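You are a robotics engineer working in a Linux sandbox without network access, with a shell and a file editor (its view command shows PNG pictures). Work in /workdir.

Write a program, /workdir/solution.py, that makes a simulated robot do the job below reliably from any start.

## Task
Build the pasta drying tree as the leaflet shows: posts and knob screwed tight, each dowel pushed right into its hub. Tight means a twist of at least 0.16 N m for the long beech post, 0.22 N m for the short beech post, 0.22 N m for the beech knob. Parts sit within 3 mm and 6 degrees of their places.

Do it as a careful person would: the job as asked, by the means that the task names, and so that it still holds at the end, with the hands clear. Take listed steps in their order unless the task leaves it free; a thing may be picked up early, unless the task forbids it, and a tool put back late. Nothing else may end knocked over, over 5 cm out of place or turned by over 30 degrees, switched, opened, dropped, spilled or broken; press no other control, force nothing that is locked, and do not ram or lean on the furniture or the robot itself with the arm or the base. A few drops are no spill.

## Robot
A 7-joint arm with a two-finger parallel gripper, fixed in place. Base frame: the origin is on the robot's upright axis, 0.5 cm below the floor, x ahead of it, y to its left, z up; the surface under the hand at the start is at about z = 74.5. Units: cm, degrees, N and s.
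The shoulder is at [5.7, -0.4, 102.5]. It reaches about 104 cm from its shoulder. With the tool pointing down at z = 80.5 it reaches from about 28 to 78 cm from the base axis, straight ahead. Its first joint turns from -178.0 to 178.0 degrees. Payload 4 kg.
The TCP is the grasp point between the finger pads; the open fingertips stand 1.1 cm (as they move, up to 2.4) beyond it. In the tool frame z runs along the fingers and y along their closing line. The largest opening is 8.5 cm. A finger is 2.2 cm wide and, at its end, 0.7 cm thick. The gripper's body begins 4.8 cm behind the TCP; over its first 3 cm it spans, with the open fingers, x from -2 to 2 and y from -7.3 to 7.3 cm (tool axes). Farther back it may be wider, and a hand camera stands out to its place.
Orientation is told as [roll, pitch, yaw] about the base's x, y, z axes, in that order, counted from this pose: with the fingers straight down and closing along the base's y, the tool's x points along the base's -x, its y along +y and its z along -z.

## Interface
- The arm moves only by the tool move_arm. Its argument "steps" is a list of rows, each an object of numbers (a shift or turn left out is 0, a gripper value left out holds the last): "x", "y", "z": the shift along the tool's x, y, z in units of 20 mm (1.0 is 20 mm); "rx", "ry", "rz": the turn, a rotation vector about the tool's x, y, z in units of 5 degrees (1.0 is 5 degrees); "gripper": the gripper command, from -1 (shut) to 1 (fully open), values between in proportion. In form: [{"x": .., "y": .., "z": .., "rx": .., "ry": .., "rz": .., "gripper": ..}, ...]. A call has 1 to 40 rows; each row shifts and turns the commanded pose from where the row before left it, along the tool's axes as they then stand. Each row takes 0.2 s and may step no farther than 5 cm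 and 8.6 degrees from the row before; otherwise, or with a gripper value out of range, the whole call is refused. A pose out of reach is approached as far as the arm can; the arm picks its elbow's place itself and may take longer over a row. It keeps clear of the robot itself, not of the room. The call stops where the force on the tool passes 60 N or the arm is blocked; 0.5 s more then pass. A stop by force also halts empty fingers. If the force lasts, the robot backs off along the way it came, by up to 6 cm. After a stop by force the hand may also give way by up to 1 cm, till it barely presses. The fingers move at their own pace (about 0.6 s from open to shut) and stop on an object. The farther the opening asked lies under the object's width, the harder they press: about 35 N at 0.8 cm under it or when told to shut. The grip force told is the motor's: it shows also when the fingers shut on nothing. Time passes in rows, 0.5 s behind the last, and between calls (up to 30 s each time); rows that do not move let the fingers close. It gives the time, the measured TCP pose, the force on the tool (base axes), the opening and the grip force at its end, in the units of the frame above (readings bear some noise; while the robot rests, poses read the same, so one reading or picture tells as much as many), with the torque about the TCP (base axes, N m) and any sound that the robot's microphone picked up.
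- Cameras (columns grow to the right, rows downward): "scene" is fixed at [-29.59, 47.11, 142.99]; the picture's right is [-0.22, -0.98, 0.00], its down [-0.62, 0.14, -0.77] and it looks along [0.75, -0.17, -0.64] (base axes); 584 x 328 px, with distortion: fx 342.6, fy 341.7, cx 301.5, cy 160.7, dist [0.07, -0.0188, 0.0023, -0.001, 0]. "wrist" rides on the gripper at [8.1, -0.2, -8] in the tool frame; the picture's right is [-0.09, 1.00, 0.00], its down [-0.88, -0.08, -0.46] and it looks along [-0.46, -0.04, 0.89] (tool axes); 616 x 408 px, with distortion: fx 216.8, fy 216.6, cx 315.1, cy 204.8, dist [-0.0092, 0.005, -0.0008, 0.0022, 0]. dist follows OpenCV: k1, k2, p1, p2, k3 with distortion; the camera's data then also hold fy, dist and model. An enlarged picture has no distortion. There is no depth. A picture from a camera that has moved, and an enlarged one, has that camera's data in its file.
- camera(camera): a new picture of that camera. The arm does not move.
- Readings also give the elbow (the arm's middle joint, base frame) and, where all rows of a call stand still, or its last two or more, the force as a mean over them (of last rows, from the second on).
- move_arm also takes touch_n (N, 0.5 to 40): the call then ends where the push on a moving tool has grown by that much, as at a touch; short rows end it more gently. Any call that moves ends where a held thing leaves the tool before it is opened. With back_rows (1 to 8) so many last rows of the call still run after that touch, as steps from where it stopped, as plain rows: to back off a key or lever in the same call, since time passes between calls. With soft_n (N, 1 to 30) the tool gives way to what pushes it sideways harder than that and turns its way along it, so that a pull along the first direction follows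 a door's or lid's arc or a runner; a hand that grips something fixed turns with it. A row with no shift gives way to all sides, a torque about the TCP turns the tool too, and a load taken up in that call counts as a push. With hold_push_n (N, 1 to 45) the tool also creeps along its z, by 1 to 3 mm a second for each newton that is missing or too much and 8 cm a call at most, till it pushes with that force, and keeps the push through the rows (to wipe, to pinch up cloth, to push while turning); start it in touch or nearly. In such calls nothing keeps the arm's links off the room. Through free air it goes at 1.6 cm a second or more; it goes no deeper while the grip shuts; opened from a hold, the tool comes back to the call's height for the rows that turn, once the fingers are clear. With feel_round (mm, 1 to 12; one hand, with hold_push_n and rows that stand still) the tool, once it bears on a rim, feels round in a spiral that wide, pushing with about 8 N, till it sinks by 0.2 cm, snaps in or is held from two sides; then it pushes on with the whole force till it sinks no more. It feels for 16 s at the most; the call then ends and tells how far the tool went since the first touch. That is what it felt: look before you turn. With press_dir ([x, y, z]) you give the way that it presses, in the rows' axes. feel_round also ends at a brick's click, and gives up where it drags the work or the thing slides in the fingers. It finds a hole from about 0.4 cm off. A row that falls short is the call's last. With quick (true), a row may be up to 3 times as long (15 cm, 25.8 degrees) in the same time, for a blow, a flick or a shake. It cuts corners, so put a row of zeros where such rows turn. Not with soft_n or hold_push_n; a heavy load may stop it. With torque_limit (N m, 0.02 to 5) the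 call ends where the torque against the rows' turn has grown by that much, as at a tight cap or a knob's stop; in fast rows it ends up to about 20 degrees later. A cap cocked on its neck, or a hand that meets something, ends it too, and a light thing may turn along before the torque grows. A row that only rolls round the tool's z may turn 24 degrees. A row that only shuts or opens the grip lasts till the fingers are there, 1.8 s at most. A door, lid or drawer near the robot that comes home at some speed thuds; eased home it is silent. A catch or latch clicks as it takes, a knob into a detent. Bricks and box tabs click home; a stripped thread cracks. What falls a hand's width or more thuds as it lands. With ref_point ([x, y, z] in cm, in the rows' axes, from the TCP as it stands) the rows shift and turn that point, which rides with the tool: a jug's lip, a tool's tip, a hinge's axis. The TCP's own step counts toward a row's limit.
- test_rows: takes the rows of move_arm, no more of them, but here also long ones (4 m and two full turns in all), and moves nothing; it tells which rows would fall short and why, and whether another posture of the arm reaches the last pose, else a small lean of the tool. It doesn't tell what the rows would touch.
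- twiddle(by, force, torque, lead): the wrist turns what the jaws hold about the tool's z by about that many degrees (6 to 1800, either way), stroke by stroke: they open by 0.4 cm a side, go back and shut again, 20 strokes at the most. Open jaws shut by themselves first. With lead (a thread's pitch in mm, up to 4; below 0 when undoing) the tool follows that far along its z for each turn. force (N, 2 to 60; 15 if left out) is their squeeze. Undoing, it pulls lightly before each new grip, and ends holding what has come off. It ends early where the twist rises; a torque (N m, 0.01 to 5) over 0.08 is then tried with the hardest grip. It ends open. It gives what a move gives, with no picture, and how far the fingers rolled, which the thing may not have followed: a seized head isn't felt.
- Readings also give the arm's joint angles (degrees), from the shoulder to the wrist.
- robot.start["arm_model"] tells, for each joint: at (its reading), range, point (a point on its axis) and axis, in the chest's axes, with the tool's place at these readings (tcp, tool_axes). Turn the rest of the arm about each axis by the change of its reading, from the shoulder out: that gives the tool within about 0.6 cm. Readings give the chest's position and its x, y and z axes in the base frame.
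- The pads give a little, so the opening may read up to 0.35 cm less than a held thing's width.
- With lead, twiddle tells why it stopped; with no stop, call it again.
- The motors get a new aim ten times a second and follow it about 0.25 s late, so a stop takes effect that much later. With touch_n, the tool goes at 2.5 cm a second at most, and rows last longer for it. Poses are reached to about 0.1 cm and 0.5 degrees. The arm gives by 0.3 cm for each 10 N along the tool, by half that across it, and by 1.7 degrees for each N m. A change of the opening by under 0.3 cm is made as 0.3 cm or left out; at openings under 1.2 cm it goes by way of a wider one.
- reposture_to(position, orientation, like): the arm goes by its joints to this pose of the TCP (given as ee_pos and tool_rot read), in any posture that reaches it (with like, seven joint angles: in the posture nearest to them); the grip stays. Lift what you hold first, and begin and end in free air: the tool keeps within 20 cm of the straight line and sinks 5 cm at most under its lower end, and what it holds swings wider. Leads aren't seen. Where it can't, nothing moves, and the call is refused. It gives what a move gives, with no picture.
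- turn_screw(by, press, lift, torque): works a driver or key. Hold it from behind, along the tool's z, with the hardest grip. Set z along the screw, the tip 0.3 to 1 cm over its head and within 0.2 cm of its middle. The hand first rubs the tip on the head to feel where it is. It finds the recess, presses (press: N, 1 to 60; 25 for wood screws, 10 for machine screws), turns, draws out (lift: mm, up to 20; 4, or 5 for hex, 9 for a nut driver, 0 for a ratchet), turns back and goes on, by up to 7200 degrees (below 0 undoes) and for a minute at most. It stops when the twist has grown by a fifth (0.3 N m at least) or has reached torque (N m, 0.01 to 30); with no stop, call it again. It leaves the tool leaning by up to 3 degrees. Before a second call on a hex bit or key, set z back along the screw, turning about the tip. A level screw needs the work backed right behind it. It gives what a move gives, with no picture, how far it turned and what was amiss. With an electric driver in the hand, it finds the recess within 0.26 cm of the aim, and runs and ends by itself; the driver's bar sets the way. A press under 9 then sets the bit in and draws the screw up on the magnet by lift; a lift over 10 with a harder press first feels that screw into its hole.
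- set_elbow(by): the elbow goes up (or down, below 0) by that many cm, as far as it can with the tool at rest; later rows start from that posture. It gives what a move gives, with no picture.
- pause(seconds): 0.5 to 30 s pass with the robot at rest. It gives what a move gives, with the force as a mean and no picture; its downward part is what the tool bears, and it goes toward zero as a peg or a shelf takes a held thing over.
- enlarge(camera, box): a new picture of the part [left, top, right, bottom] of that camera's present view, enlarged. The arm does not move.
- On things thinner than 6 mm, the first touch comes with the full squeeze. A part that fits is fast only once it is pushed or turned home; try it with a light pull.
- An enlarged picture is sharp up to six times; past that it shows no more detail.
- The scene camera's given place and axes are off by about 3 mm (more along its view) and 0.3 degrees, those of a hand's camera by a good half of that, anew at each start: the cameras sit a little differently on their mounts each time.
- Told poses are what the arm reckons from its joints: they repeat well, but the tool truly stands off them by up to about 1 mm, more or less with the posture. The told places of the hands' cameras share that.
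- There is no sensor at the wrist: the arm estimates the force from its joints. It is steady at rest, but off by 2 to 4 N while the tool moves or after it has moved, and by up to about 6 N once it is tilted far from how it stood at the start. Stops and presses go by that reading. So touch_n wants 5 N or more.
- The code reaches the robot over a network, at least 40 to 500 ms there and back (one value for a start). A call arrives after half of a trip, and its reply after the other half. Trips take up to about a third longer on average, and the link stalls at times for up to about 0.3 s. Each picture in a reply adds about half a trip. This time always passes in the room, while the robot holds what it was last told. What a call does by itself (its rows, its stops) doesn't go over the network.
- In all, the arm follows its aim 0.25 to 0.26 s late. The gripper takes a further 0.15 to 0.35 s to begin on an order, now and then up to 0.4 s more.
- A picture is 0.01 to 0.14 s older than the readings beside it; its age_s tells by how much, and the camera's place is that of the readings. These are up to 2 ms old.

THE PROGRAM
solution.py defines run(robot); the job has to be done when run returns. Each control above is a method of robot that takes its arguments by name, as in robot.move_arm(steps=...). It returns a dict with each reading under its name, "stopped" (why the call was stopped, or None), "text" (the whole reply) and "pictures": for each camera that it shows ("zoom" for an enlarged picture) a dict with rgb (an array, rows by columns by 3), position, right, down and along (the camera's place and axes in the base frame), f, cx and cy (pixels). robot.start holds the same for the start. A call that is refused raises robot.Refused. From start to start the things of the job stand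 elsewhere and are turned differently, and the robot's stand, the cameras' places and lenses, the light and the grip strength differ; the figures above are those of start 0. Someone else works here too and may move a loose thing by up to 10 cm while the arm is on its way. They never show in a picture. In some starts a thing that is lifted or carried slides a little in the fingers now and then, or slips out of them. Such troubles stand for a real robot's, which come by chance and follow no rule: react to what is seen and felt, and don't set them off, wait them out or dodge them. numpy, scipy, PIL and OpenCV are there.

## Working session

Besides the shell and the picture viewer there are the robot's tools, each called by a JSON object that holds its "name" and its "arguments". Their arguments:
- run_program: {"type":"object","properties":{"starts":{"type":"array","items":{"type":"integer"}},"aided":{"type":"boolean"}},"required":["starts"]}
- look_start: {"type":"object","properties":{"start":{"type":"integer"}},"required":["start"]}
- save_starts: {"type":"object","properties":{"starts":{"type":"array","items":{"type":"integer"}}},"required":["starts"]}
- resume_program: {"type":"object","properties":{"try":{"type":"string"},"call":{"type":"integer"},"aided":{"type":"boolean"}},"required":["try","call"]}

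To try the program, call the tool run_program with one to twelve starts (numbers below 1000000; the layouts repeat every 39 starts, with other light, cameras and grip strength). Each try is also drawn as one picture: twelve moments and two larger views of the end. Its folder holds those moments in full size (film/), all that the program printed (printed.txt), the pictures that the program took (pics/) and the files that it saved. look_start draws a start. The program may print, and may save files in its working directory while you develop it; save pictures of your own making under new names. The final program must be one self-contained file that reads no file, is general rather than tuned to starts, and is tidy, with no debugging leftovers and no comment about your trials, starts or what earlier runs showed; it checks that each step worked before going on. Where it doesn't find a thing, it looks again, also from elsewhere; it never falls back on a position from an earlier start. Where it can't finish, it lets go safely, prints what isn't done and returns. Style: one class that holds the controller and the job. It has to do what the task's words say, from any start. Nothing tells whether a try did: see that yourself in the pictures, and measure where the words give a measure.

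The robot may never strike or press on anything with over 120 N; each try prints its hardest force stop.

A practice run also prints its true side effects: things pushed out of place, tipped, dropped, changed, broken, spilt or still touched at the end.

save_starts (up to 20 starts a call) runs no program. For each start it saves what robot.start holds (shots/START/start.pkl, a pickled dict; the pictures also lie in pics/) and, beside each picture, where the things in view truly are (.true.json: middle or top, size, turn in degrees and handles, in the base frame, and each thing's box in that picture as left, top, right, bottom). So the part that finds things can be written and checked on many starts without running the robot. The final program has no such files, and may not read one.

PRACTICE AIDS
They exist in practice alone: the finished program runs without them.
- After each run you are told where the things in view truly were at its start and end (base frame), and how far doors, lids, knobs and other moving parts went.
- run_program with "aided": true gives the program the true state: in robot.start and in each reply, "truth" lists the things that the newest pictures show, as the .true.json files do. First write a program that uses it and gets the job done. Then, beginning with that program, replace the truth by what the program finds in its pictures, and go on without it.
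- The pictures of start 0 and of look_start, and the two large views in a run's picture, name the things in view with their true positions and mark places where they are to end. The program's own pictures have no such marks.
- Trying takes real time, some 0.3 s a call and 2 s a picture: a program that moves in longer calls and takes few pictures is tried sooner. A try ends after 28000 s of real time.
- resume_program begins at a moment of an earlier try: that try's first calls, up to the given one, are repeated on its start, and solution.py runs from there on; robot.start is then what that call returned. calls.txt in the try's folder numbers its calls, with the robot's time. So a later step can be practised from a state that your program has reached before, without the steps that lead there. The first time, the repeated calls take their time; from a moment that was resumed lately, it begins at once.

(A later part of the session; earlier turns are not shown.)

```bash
        """A cost of poses for the arm and for the room round the hand; above 1 they will not do."""
        room = self.clearances(poses, opening, ignore)
        return self.strain(poses) + (5 * excess(0.2, room) + 0.05 * excess(2, room) ** 2).sum(1)

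    # ---------------------------------------------------------------- motion

    def read(self, reply):
        pose = shift(reply["ee_pos"])
        pose[:3, :3] = Rotation.from_euler("xyz", reply["tool_rot"], degrees=True).as_matrix()
        self.place_tool(pose @ turn(Y, 180))
        self.angles = np.array(reply["joint angles"])
        self.opening = reply["gripper_width"]
        return reply

    def place_tool(self, pose):
        self.tool = pose
        if self.held:
            self.held.pose = pose @ self.in_hand

    def command(self, name, **arguments):
        """A control that moves the arm by itself, so that the commanded pose has to be read anew."""
        reply = self.read(getattr(self.robot, name)(**arguments))
        self.aim = self.tool
        return reply

    def follow(self, poses, **options):
        """Moves through the poses, one row each; tells whether the last was reached without a stop."""
        for first in range(0, len(poses), 40):
            chunk = np.array([self.aim, *poses[first:first + 40]])
            steps = inv(chunk[:-1]) @ chunk[1:]
            rows = np.column_stack([steps[:, :3, 3] / 2, turning(steps) / 5]).tolist()
            reply = self.command("move_arm", steps=[dict(zip(("x", "y", "z", "rx", "ry", "rz"), row)) for row in rows],
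                                 **options)
            if self.held and (self.opening < 0.4 or "left the tool" in reply["text"]):
                kind, self.held = self.held.kind, None
                raise RuntimeError(f"the {kind} slipped out of the fingers")
            if reply["stopped"] or "out of reach" in reply["text"]:
                return False
            self.aim = chunk[-1]
        return True

    def glide(self, goal, pace=1.5, **options):
        """Moves in a straight line."""
        start, step = self.aim, inv(self.aim) @ goal
        line = paced(lambda s: start @ shift(np.outer(s, step[:3, 3])) @ turn(turning(step), s), pace)
        return self.follow(line, **options)

    def trim(self, goal):
        """Takes out what the measured pose still lacks of a goal close by."""
        self.aim = self.tool
        self.glide(goal, 0.5)

    def route(self, goal):
        """Rows to the goal that keep clear of everything known, going over or round it where needed."""
        def legs(stops, pace):
            joints = [self.joints(pose) for pose in stops]
            for angles, near in zip(joints, (self.angles, joints[0], joints[3])):
                angles[6] += 360 * np.round((near[6] - angles[6]) / 360)
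            return np.concatenate([paced(lambda s: self.pose_at(a + np.outer(s, b - a)), pace)
                                   for a, b in zip(joints, joints[1:]) if np.abs(b - a).max() > 0.2] + [[goal]])

        wanted = np.minimum(self.clearances([self.aim, goal], self.opening).min(0), 2.5) - 0.2
        low, high = max(self.aim[2, 3], goal[2, 3]), self.table + 46
        chance = np.random.default_rng(0)
        best = (np.inf, None)
        for trial in range(80):
            ends = [self.aim, goal]
            if trial:
                level = min(low + 4 * (trial - 1), high) if trial < 10 else low + chance.random() * (high - low)
                spread = 0 if trial < 10 else 7
                ends = [self.within_reach(shift([*chance.normal(0, spread, 2), level - end[2, 3]]) @ end) for end in ends]
            stops = [self.aim, *ends, goal]
            poses = legs(stops, 2.0)
            lack = (excess(wanted, self.clearances(poses, self.opening)).max()
                    + excess(self.joints(poses)[:, 5].max(), 116) / 10)
            best = min(best, (lack, stops), key=lambda option: option[0])
            if lack < 0.01 * trial + 0.01:
                break
        if best[0] > 1.8:
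            raise RuntimeError("there is no clear way for the arm")
        return legs(best[1], 3.5)

    def travel(self, goal):
        if abs(self.angles[2]) > 35 and abs(self.angles[6]) < 130:
            self.command("set_elbow", by=20)
        if not self.follow(self.route(self.within_reach(goal))):
            raise RuntimeError("the arm was stopped on its way")
        drift = inv(self.aim) @ self.tool
        self.aim = self.aim @ shift(0.7 * drift[:3, 3]) @ turn(turning(drift), 0.5)

    def grip(self, opening):
        self.read(self.robot.move_arm(steps=[{"gripper": float(np.clip(opening / 4.25 - 1, -1, 1))}]))

    def let_go(self, opening):
        part, self.held = self.held, None
        self.grip(opening)
        return part

    def back_off(self, distance):
        self.glide(self.within_reach(self.aim @ shift(-distance * Z)))

    # ---------------------------------------------------------------- pictures

    @staticmethod
    def camera_pose(picture):
        pose = shift(picture["position"])
        axes = np.column_stack([picture["right"], picture["down"], picture["along"]])
        pose[:3, :3] = Rotation.from_matrix(axes).as_matrix()
        return pose

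    def picture(self, centre=None, radius=None):
        """A view from the hand camera with its pixels sorted by colour, enlarged round centre if given."""
        frame = np.array(self.lens["rgb"].shape[1::-1], float)
        half, spot = frame / 2, frame / 2
        if centre is not None:
            ray = apply(inv(self.tool @ self.mount @ self.mount_error), centre)
            span = self.lens["f"] * radius * norm(ray) / ray[2] ** 2
            half = half * np.clip(span / half[1], 1 / 6, 1)
            spot = np.clip(ray[:2] / ray[2] * self.lens["f"] + [self.lens["cx"], self.lens["cy"]], half, frame - half)
        box = np.clip([spot - half, spot + half], 0, frame).ravel().tolist()
        return self.view(self.robot.enlarge(camera="wrist", box=box)["pictures"]["zoom"])

    def view(self, picture):
        view = Record(pose=self.camera_pose(picture), f=picture["f"], centre=np.array([picture["cx"], picture["cy"]]),
                      rgb=cv2.GaussianBlur(picture["rgb"].astype(np.float32), (0, 0), 0.7))
        self.place_tool(view.pose @ inv(self.mount))
        view.tint = np.log((view.rgb[..., ::2] + 8) / (view.rgb[..., 1:2] + 8))
        red, blue = np.moveaxis(view.tint - self.neutral, -1, 0)
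        hue, strength = np.degrees(np.arctan2(blue, red)) % 360, np.hypot(red, blue)
        labels = np.select([strength < 0.11, (hue > 75) & (hue < 168), (hue >= 168) & (hue < 255),
                            red > np.where(blue > -0.1, 0.2 - 1.8 * blue, 0.34 - 0.42 * blue)],
                           [GREY, TABLE, GREEN, RED], WOOD)
        colourless = (strength < 0.13) | (strength * view.rgb.max(2) < 12)
        view.labels = np.where(self.hand_mask(view) & colourless, HIDDEN, labels).astype(np.uint8)
        return view

    def hand_mask(self, view):
        """The pixels that may show the fingers or the palm."""
        half, tip = self.opening / 2, fingertip(self.opening)
        slabs = [[(1.4, half - 0.3, half + 1.1, tip + 0.4), (1.5, half - 0.3, half + 2, tip - 4)],
                 [(2.3, half - 0.3, half + 3.2, tip - 3.4), (2.3, 0.3, 7.3, -7)],
                 [(2.4, -4, 4, -4.8), (3.5, -4, 4, -7.5)]]
        mask = np.zeros(view.rgb.shape[:2], np.uint8)
        for slab in slabs:
            for side in (1, -1):
                corners = np.array([(x, side * y, z) for wide, *ys, z in slab for x in (wide, -wide) for y in ys])
                pixels = self.project(view, apply(self.tool, corners))
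                cv2.fillConvexPoly(mask, cv2.convexHull(pixels.astype(np.int32)), 1)
        return mask > 0

    def eye(self, view):
        return (view.pose @ self.mount_error)[:3, 3]

    def project(self, view, points):
        rays = apply(inv(view.pose @ self.mount_error), points)
        return (rays[..., :2] / np.maximum(rays[..., 2:], 0.5) * view.f + view.centre).astype(np.float32)

    def labels_at(self, view, points):
        return cv2.remap(view.labels, self.project(view, points), None, cv2.INTER_NEAREST, borderValue=HIDDEN)

    def colours_at(self, view, points):
        return cv2.remap(view.rgb, self.project(view, points), None, cv2.INTER_LINEAR, borderMode=cv2.BORDER_REPLICATE)

    # ---------------------------------------------------------------- outline fitting

    def outline(self, part, eye, spacing):
        """Points on a part's visible contour and hole rims, with the directions that lead off its colour."""
        heights, radii = self.profile(part.kind)
        local_eye = apply(inv(part.pose), eye)
        lengths = np.hypot(np.diff(heights), np.diff(radii))
        outward, upward = np.diff(heights) / lengths, -np.diff(radii) / lengths
        facing = outward * radii[1:] - upward * (local_eye[2] - heights[1:])
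        limb = np.arccos(np.clip(facing / np.maximum(outward * norm(local_eye[:2]), 1e-6), -1, 1))
        # The contour runs up each face at its limb angle and round each rim to the next face's angle.
        knots = [np.repeat(heights, 2)[1:-1], np.repeat(radii, 2)[1:-1], *np.repeat([limb, outward, upward], 2, 1)]
        runs = np.zeros(len(knots[0]))
        runs[1::2], runs[2::2] = lengths * (np.sin(limb) > 1e-3), radii[1:-1] * np.abs(np.diff(limb))
        marks = np.cumsum(runs + 1e-9)
        stations = np.arange(spacing / 2, marks[-1], spacing) + [[0], [1e-4]]
        height, radius, angle, out, up = (np.tile(np.interp(stations, marks, knot), 2) for knot in knots)
        angle = angle * np.repeat([1, -1], stations.shape[1]) + np.radians(bearing(local_eye))
        spoke = np.stack([np.cos(angle), np.sin(angle), 0 * angle], -1)
        points, onward = spoke * radius[..., None] + height[..., None] * Z
        normals = unit(np.cross(points - local_eye, onward - points))
        normals *= np.sign((normals * (spoke * out[..., None] + up[..., None] * Z)[0]).sum(1))[:, None]
        probes = (points + 0.06 * normals)[:, None] + unit(points - local_eye)[:, None] * np.arange(-9, 9, 0.3)[:, None]
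        girth = np.interp(probes[..., 2], heights[1:-1], radii[1:-1], left=0, right=0)
        free = (norm(probes[..., :2], axis=-1) >= girth).all(1)
        points, normals = points[free], normals[free]
        for hole in range(part.holes):
            frame = turn(Z, hole * 360 / part.holes) @ shift(heights[-1] / 2 * Z)
            if unit(apply(inv(frame), local_eye) - radii.max() * X)[0] > 0.35:
                angle = np.linspace(0, 2 * np.pi, 48, endpoint=False)
                across, above = HOLE_RADIUS * self.scale * np.array([np.cos(angle), np.sin(angle)])
                rim = apply(frame, np.column_stack([np.sqrt(radii.max() ** 2 - across ** 2), across, above]))
                inward = unit(np.cross(np.roll(rim, -1, 0) - np.roll(rim, 1, 0), rim - local_eye))
                points, normals = np.vstack([points, rim]), np.vstack([normals, inward])
        points, normals = apply(part.pose, points), normals @ part.pose[:3, :3].T
        seen = self.in_sight(points, eye, part)
        return points[seen], normals[seen]

    def in_sight(self, points, eye, owner):
        """Which points are hidden neither by the tree nor by the part in the hand."""
        others = self.cylinders([part for part in [*self.tree[1:], self.held] if part and part is not owner])
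        probes = points[:, None] + unit(eye - points)[:, None] * np.geomspace(0.4, 25, 30)[:, None]
        return (gaps(probes, others) > 0).all((1, 2))

    def edges(self, part, view, reach):
        """Looks up to reach cm to both sides of the outline for the edge of the part's colour."""
        eye = self.eye(view)
        pixel = norm(self.middle(part) - eye) / view.f
        points, normals = self.outline(part, eye, max(1.2 * pixel, self.size(part.kind)[1] / 30, 0.1))
        if not len(points):
            points, normals = np.array([eye + Z]), np.array([X])
        reach = max(reach, 2 * pixel)
        step = max(pixel / 2, reach / 30)
        count = int(reach / step) + 6
        offsets = np.arange(-count, count + 1) * step
        probes = points[:, None] + normals[:, None] * offsets[:, None]
        labels = self.labels_at(view, probes)
        own = labels == SHAPES[part.kind].colour
        window = np.r_[np.full(5, 0.2), np.zeros(6)]
        passage = (ndimage.correlate1d(1.0 * own, window, mode="nearest")
                   * ndimage.correlate1d(1.0 * (~own & (labels != HIDDEN)), window[::-1], mode="nearest"))
        passage = ndimage.maximum_filter1d(passage * (passage > 0.6), 5) * (np.abs(offsets) <= reach)
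        colours = self.colours_at(view, probes)
        slope = norm(ndimage.gaussian_filter1d(colours - 0.7 * colours.mean(2, keepdims=True), 1, 1, order=1), axis=2)
        merit = passage * slope / (1 + (offsets / reach) ** 2)
        found = merit.max(1) > 0
        seen = found | (labels[:, count - 4:count + 5] != HIDDEN).all(1)
        return Record(points=points, normals=normals, misses=offsets[merit.argmax(1)], found=found, seen=seen, pixel=pixel)

    def fit(self, part, views, reach, slack, basis=None, calibrate=False):
        """Moves the part's pose till its outline lies on the edges, and tells how well it then agrees.

        slack holds the expected errors along (cm) and about (degrees) the axes of basis.
        With calibrate, the parts' common scale and the camera's place on its mount are fitted too.
        """
        basis = shift(self.middle(part)) if basis is None else basis
        slack = np.r_[slack, np.multiply(calibrate, [0.05, 0.15, 0.15, 0.25, 0.17, 0.17, 0.17])]
        total = np.zeros(13)

        def leverage(points, normals, frame):
            moments = np.radians(np.cross(points - frame[:3, 3], normals))
            return np.hstack([normals @ frame[:3, :3], moments @ frame[:3, :3]])

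        for narrowing in (1, 1, 0.6, 0.35, 0.2, 0.1):
            width = max(reach * narrowing, 0.1)
            rows = []
            for view in views:
                edge = self.edges(part, view, width)
                points, normals = edge.points[edge.found], edge.normals[edge.found]
                noise = (0.015 + 0.4 * edge.pixel) * np.sqrt(max(len(points) / (4 if calibrate else 20), 1))
                rows.append(np.column_stack([
                    leverage(points, normals, basis), (normals * (points - part.pose[:3, 3])).sum(1),
                    -leverage(points, normals, view.pose @ self.mount_error), edge.misses[edge.found],
                    np.tile([noise, max(width / 3, 0.7 * edge.pixel)], (len(points), 1))]))
            rows = np.vstack(rows)
            slopes, (misses, noise, tolerance) = rows[:, :13] * slack, rows[:, 13:].T
            step = np.zeros(13)
            for _ in range(4):
                weights = 1 / (noise * (1 + ((misses - slopes @ step) / tolerance) ** 2)) ** 2
                trust = 1 / (1 + ((total + step) / 2) ** 2)
                step = np.linalg.solve(slopes.T * weights @ slopes + np.diag(trust),
                                       slopes.T * weights @ misses - trust * total)
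            total += step
            step = step * slack
            part.pose = basis @ shift(step[:3]) @ turn(step[3:6]) @ inv(basis) @ part.pose
            self.scale *= 1 + step[6]
            self.mount_error = self.mount_error @ shift(step[7:10]) @ turn(step[10:])
        return self.agreement(part, views)

    def agreement(self, part, views):
        """From 0 to 1, how much of the outline in sight lies on edges; the part's two ends count extra."""
        edges = [self.edges(part, view, 0.15) for view in views]
        hits = np.concatenate([(e.found * np.exp(-(e.misses / (0.06 + 1.2 * e.pixel)) ** 2))[e.seen] for e in edges])
        lengthwise = np.concatenate([e.normals[e.seen] for e in edges]) @ part.pose[:3, 2]
        if len(hits) < 15:
            return 0.0
        ends = [hits[end].mean() for end in (lengthwise > 0.6, lengthwise < -0.6) if end.sum() > 2]
        return 0.75 * hits.mean() + 0.25 * min(ends + [hits.mean()])

    # ---------------------------------------------------------------- finding things

    def chart(self, views):
        """A top-down map of the work area: for each colour, its share of the views of each cell."""
        centre = apply(shift(self.shoulder) @ turn(Z, self.ahead), 50 * X)
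        corner = np.r_[centre[:2] - MAP_CELL * MAP_CELLS / 2, self.table + RACK_HEIGHT * self.scale]
        cells = corner + MAP_CELL * np.dstack([*np.indices((MAP_CELLS,) * 2), np.zeros((MAP_CELLS,) * 2)])
        shares = np.zeros((6, MAP_CELLS, MAP_CELLS), np.float32)
        for view in views:
            steepness = unit(self.eye(view) - cells)[..., 2] ** 6
            shares += (self.labels_at(view, cells) == np.arange(6)[:, None, None]) * steepness
        shares[HIDDEN] = 1e-5
        return Record(cells=cells, shares=shares / shares.sum(0))

    def sightings(self, kind, chart, upright):
        """Poses at which the map shows a patch of the part's colour and shape, the likeliest first."""
        heights, radii = self.profile(kind)
        backdrop = chart.shares[TABLE].copy()
        if self.tree and kind != "base":
            backdrop += chart.shares[GREY] * (gaps(chart.cells, self.cylinders(self.tree[:1]))[..., 0] < 1)
        own = chart.shares[SHAPES[kind].colour]
        half = int((max(heights[-1] / 2, radii.max()) + 3) / MAP_CELL)
        u, v = np.mgrid[-half:half + 1, -half:half + 1] * MAP_CELL
        headings = [0] if upright else np.arange(0, 180, 180 / int(2 * heights[-1] + 4))
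        scores = []
        for angle in np.radians(headings):
            along, across = u * np.cos(angle) + v * np.sin(angle), v * np.cos(angle) - u * np.sin(angle)
            girth = np.interp(along + heights[-1] / 2, heights[1:-1], radii[1:-1], left=-1, right=-1)
            body = np.hypot(u, v) < radii.max() if upright else np.abs(across) < girth
            distance = ndimage.distance_transform_edt(~body) * MAP_CELL - radii.max() / 8
            ring = (distance > 0.25) & (distance < 1.2)
            scores.append(cv2.filter2D(own, -1, body / body.sum()) * cv2.filter2D(backdrop, -1, ring / ring.sum()))
        best, heading = np.max(scores, 0), np.take(headings, np.argmax(scores, 0))
        peaks = np.argwhere((best > 0.25) & (best == ndimage.maximum_filter(best, 9)))
        peaks = sorted(map(tuple, peaks), key=lambda peak: -best[peak])[:30 if "dowel" in kind else 4]
        if upright:
            return [shift([*chart.cells[peak][:2], self.table]) for peak in peaks]
        floor = self.table + (RACK_HEIGHT * self.scale - radii.max() if "dowel" in kind else 0)
        return [self.lying(kind, chart.cells[peak], heading[peak] + flip, floor)
                for peak in peaks for flip in ((0,) if np.allclose(radii, radii[::-1]) else (0, 180))]

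    def likeness(self, part, views):
        """From 0 to 1, whether a post has its stud where it should, and a dowel is not a rack's notched rail."""
        length, _, stud = self.size(part.kind)
        if stud:
            line = apply(part.pose, np.outer(np.linspace(0.4, 0.9, 8) * stud + length, Z))[None]
            return 1 - 0.25 * np.mean([self.labels_at(view, line) == TABLE for view in views])
        if "dowel" in part.kind:
            line = apply(part.pose, np.outer(np.linspace(0.1, 0.9, 40) * length, Z))[None]
            evenness = []
            for view in views:
                shades = self.colours_at(view, line).sum(2)[self.labels_at(view, line) != HIDDEN]
                if len(shades) > 20:
                    evenness.append(np.percentile(shades, 15) / np.percentile(shades, 85))
            return np.interp(max(evenness, default=0), [0.65, 0.85], [0.5, 1])
        return 1.0

    def find_parts(self, chart, views):
        """Finds all the parts that are neither in the tree nor in the hand."""
        known = self.tree + [self.held] * bool(self.held)
        candidates = []
        for kind in list(SHAPES)[1:]:
            if self.missing(kind, known):
                for upright in (False,) if "dowel" in kind else (False, True):
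                    for pose in self.sightings(kind, chart, upright):
                        resting, propped = (Record(kind=kind, pose=pose, holes=0) for _ in range(2))
                        merit = self.fit(resting, views, 0.9, [0.5, 0.5, 0.05, 0, 0, 5]) * self.likeness(resting, views)
                        candidates.append((merit, resting))
                        if 0.2 < merit < 0.7:
                            tilt = 0 if upright else 5
                            merit = self.fit(propped, views, 1.2, [0.5, 0.5, 1, tilt, tilt, 5])
                            candidates.append((merit * self.likeness(propped, views) - 0.07, propped))
        found = []
        for merit, part in sorted(candidates, key=lambda candidate: -candidate[0]):
            core = apply(part.pose, self.balls(part.kind)[:, :3])
            overlap = (gaps(core, self.cylinders(known + found)) < 0.3).any(1).mean()
            sunk = core[:, 2].min() < self.table
            if merit > 0.45 and overlap < 0.3 and not sunk and self.missing(part.kind, known + found):
                part.merit = merit
                found.append(part)
        return found

    @staticmethod
    def missing(kind, parts):
        wanted = {dowel: SHAPES[hub].holes for dowel, hub in BRANCHES}.get(kind, 1)
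        return wanted - sum(part.kind == kind for part in parts)

    def find_base(self, chart, views, calibrate=False):
        before = self.scale, self.mount_error
        for pose in self.sightings("base", chart, True):
            base = Record(kind="base", pose=pose, holes=0)
            if self.fit(base, views, 2.0, [1, 1, 0.7 * calibrate, 0, 0, 0], calibrate=calibrate) > 0.45:
                if abs(self.scale - 1) < 0.2:
                    return base
            self.scale, self.mount_error = before
        return None

    def map_room(self, chart):
        """Notes where the table top is, and takes its far borders for walls."""
        blue = ndimage.binary_opening(chart.shares[TABLE] > 0.5, iterations=3)
        near_blue = ndimage.distance_transform_edt(~blue) * MAP_CELL < 11
        inland = ndimage.distance_transform_edt(near_blue) * MAP_CELL - 11
        self.ground = Record(cells=chart.cells[::5, ::5].reshape(-1, 3), inland=inland[::5, ::5].ravel())
        walls = []
        for heading in self.ahead + np.arange(-70, 70, 2.5):
            ray = apply(shift(self.shoulder) @ turn(Z, heading), np.outer(np.arange(30, 100, 0.5), X))
            index = ((ray - chart.cells[0, 0])[:, :2] / MAP_CELL).T
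            depth = ndimage.map_coordinates(inland, index, order=0)
            seen = ndimage.map_coordinates(chart.shares[HIDDEN], index, order=0, cval=1) < 0.5
            beyond = seen & (depth < -1) & (np.maximum.accumulate(depth) > 8)
            if beyond.any():
                walls.append([*ray[beyond.argmax(), :2], 0, *Z, 200, 0])
        self.walls = np.reshape(walls, (-1, 8))

    def lookout(self, heading):
        lean = np.degrees(np.arcsin(-self.mount[0, 2])) - 7
        return (shift([*self.shoulder[:2], self.table + 41]) @ turn(Z, heading) @ shift(54 * X)
                @ turn(Y, -lean) @ turn(X, 180))

    def scan(self, offset=0):
        """Three views from high above the table."""
        headings = self.ahead + offset + np.array([-26, 0, 26])
        if bearing(self.aim[:3, 3] - self.shoulder) > self.ahead:
            headings = headings[::-1]
        views = []
        for heading in headings:
            self.travel(self.lookout(heading))
            views.append(self.picture())
        return views

    def take_stock(self, views):
        chart = self.chart(views)
        self.map_room(chart)
        self.loose = self.find_parts(chart, views)
        self.racks += [Record(kind=part.kind, pose=part.pose) for part in self.loose if "dowel" in part.kind]
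E
cat > dev/t1.py <<'E'
import sys,glob,pickle,time
exec(open('dev/main.py').read())
np.set_printoptions(precision=2,suppress=True,linewidth=200)
PAL=np.array([[0,0,0],[200,90,30],[190,190,190],[60,160,230],[0,0,220],[0,170,0]],np.uint8)
def draw(b,v,parts,lab=False):
    im=PAL[v.labels] if lab else v.rgb[...,::-1].clip(0,255).astype(np.uint8).copy()
    for p in parts:
        e=b.edges(p,v,.15)
        for (x,y),f,s in zip(b.project(v,e.points),e.found,e.seen):
            if 0<=x<im.shape[1]-1 and 0<=y<im.shape[0]-1: im[int(y+.5),int(x+.5)]=(0,255,0) if f else (0,0,255) if s else (255,0,255)
    return im
if __name__=='__main__':
  ims=[]
  for f in sorted(glob.glob('runs/01[89]*/c1.pkl')):
    k=f.split('/')[1].split('start')[1]
    if sys.argv[1:] and k not in sys.argv[1:]: continue
    st,log=pickle.load(open(f,'rb'));b=TreeBuilder(Record(start=st));t0=time.time()
    P=lambda tag:[b.view(r['pictures']['zoom']) for t,r,_ in log if t==tag]
    tr=st['truth']+[t for _,r,_ in log for t in r['truth']];tb=[t for t in tr if 'base' in t['name']][0]
    v=P('first');base=b.find_base(b.chart(v),v,True)
    if base is None: print(k,'no base in first');b.ahead=bearing(tb['centre']-b.shoulder);v=P('survey');base=b.find_base(b.chart(v),v,True)
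    b.ahead=bearing(base.pose[:3,3]-b.shoulder)
    b.fit(base,P('survey'),1.5,[1,1,1,0,0,0],calibrate=True)
    v=P('survey')[2];pts=apply(base.pose,np.array([[(x,y,2.2) for x in range(-5,6)] for y in range(-5,6)],float));c=b.colours_at(v,pts).reshape(-1,3);c=c[c.max(1)<=max(245,np.percentile(c.max(1),15))]
    b.neutral=np.median(np.log((c[:,::2]+8)/(c[:,1:2]+8)),0)
    b.mount_error=np.eye(4);sv=P('survey');cal=P('cal');a=b.fit(base,sv+cal,1,[1,1,1,0,0,0],calibrate=True);b.table=base.pose[2,3];b.tree=[base]
    print(k,'base %.2f'%a,base.pose[:3,3]-[*tb['centre'][:2],tb['foot_top_z'][0]],'S %.3f/%.3f'%(b.scale,tb['size'][0]/17),b.mount_error[:3,3],turning(b.mount_error),b.neutral)
    b.take_stock(sv);o=[]
    for p in sorted(b.loose,key=lambda p:p.kind):
        L,_,stud=b.size(p.kind);c=apply(p.pose,(L+stud)/2*Z)
        ts=[t for t in tr if t['name'].replace(' beech','')==p.kind]
        d=min((norm(c-t['centre']) for t in ts),default=-1)
        o.append('%s %.2f%s'%(''.join(w[0] for w in p.kind.split()),p.merit,' !%.1f'%d if d>.3 else '' if d>=0 else ' up%.1f'%p.pose[2,2]))
    print('   ',len(b.loose),'|'.join(o),'%.0fs'%(time.time()-t0))
    if sys.argv[1:]: ims.append(np.hstack([draw(b,sv[2],b.loose+[base])[:408],draw(b,sv[2],[],1)[:408],draw(b,cal[0],b.loose+[base])[:408]]))
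  if ims: cv2.imwrite('view/a.png',np.vstack(ims))
E
python dev/t1.py
```

```text
0 base 0.97 [0.03 0.07 0.31] S 1.061/1.071 [-0.02 -0.09 -0.14] [ 0.04 -0.02  0.05] [-0.03 -0.03]
    16 gh 0.89|k 0.96 up1.0|ld 0.83 !0.3|ld 0.77 !0.3|ld 0.76 !0.3|ld 0.73 !0.4|ld 0.71 !0.3|ld 0.69 !0.4|lp 0.96|rh 0.97 !0.3|sd 0.73|sd 0.70|sd 0.69|sd 0.68|sd 0.66|sp 0.95 8s
1 base 0.96 [-0.09 -0.03  0.52] S 1.023/1.035 [-0.13 -0.01  0.18] [ 0.12  0.1  -0.06] [-0.03 -0.06]
    16 gh 0.99 !0.5|k 0.98 up1.0|ld 0.79 !0.6|ld 0.73 !0.6|ld 0.73 !0.6|ld 0.67 !0.6|ld 0.65 !0.6|ld 0.62 !0.6|lp 0.97 !0.5|rh 0.96 !0.5|sd 0.75 !0.5|sd 0.67 !0.5|sd 0.67 !0.5|sd 0.65 !0.5|sd 0.64 !0.6|sp 0.96 !0.5 8s
12 base 0.97 [0.02 0.04 0.08] S 0.995/1.012 [0.15 0.12 0.09] [-0.1   0.01  0.05] [-0.01 -0.11]
    16 gh 1.00|k 0.99 up1.0|ld 0.80|ld 0.73|ld 0.73|ld 0.72|ld 0.71|ld 0.68|lp 0.73|rh 0.97|sd 0.73|sd 0.69|sd 0.68|sd 0.65|sd 0.65|sp 0.82 7s
18 base 0.97 [-0.03  0.02  0.61] S 1.051/1.071 [ 0.02 -0.09  0.  ] [ 0.15  0.09 -0.01] [ 0.03 -0.07]
    16 gh 0.95 !0.6|k 1.00 up1.0|ld 0.90 !0.6|ld 0.81 !0.6|ld 0.80 !0.6|ld 0.78 !0.6|ld 0.77 !0.6|ld 0.73 !0.6|lp 0.81 !0.6|rh 0.99 !0.6|sd 0.84 !0.6|sd 0.81 !0.5|sd 0.78 !0.5|sd 0.77 !0.5|sd 0.74 !0.5|sp 0.95 !0.6 8s
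2 base 0.97 [0.06 0.02 0.3 ] S 0.917/0.929 [0.19 0.05 0.14] [-0.    0.13  0.01] [ 0.04 -0.06]
    16 gh 0.98 !0.3|k 0.99 up1.0|ld 0.81|ld 0.70 !0.3|ld 0.69|ld 0.68|ld 0.67|ld 0.64|lp 0.89|rh 0.98 !0.3|sd 0.84|sd 0.73|sd 0.73|sd 0.72|sd 0.68|sp 0.77 7s
24 base 0.96 [ 0.03 -0.   -0.  ] S 0.997/1.012 [0.07 0.08 0.03] [-0.09 -0.   -0.01] [0.06 0.03]
    16 gh 0.95|k 1.00 up1.0|ld 0.81|ld 0.81|ld 0.79|ld 0.78|ld 0.73|ld 0.72|lp 0.85|rh 0.97|sd 0.80|sd 0.74|sd 0.73|sd 0.73|sd 0.66|sp 0.97 8s
3 no base in first
3 base 0.95 [ 0.06 -0.04  0.3 ] S 1.022/1.035 [0.03 0.04 0.02] [-0.05  0.03 -0.03] [0.01 0.02]
    16 gh 1.00 !0.3|k 0.99 up1.0|ld 0.87|ld 0.81|ld 0.80|ld 0.80|ld 0.80|ld 0.70|lp 0.88 !0.3|rh 0.96 !0.3|sd 0.80|sd 0.75|sd 0.74|sd 0.70|sd 0.69|sp 0.90 8s
30 base 0.96 [-0.05  0.08  0.08] S 0.919/0.929 [ 0.03 -0.09 -0.13] [0.07 0.22 0.03] [0.08 0.01]
    16 gh 0.92|k 0.93 up1.0|ld 0.81|ld 0.75|ld 0.75|ld 0.74|ld 0.71|ld 0.67|lp 0.83|rh 0.89|sd 0.81|sd 0.76|sd 0.75|sd 0.73|sd 0.70|sp 0.85 7s
33 base 0.97 [0.07 0.05 0.26] S 0.960/0.976 [0.04 0.2  0.18] [-0.15  0.07  0.01] [ 0.06 -0.03]
    16 gh 0.94|k 0.97 up1.0|ld 0.84|ld 0.77|ld 0.76|ld 0.76|ld 0.74|ld 0.66|lp 0.93|rh 0.98 !0.3|sd 0.84|sd 0.74|sd 0.72|sd 0.70|sd 0.66|sp 0.97 !0.3 8s
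4 base 0.97 [-0.04 -0.06  0.32] S 0.940/0.947 [0.11 0.12 0.18] [-0.07  0.08  0.02] [-0.01  0.01]
    16 gh 0.98 !0.3|k 0.97 up1.0|ld 0.77 !0.3|ld 0.70 !0.3|ld 0.68 !0.4|ld 0.67 !0.4|ld 0.66 !0.4|ld 0.66 !0.3|lp 0.97|rh 0.94 !0.4|sd 0.73|sd 0.68|sd 0.67|sd 0.66|sd 0.63 !0.3|sp 0.80 !0.4 8s
47 base 0.95 [ 0.02 -0.06 -0.01] S 1.001/1.012 [ 0.14 -0.04 -0.03] [ 0.02  0.06 -0.02] [0.06 0.01]
    16 gh 0.94|k 0.98 up1.0|ld 0.82|ld 0.77|ld 0.77|ld 0.76|ld 0.71|ld 0.70|lp 0.89|rh 0.93|sd 0.86 !0.4|sd 0.75|sd 0.75|sd 0.74|sd 0.71|sp 0.83 8s
7 no base in first
7 base 0.98 [ 0.02 -0.    0.28] S 0.953/0.976 [0.04 0.18 0.23] [-0.09  0.04  0.01] [ 0.04 -0.06]
    16 gh 0.97|k 0.95 up1.0|ld 0.82|ld 0.75|ld 0.72|ld 0.70|ld 0.69|ld 0.65|lp 0.80|rh 0.96|sd 0.85|sd 0.76 !0.4|sd 0.75 !0.4|sd 0.74 !0.3|sd 0.74 !0.3|sp 0.79 7s
```

```bash
cd /workdir && wc dev/main.py
```

```text
  669  4199 35782 dev/main.py
```

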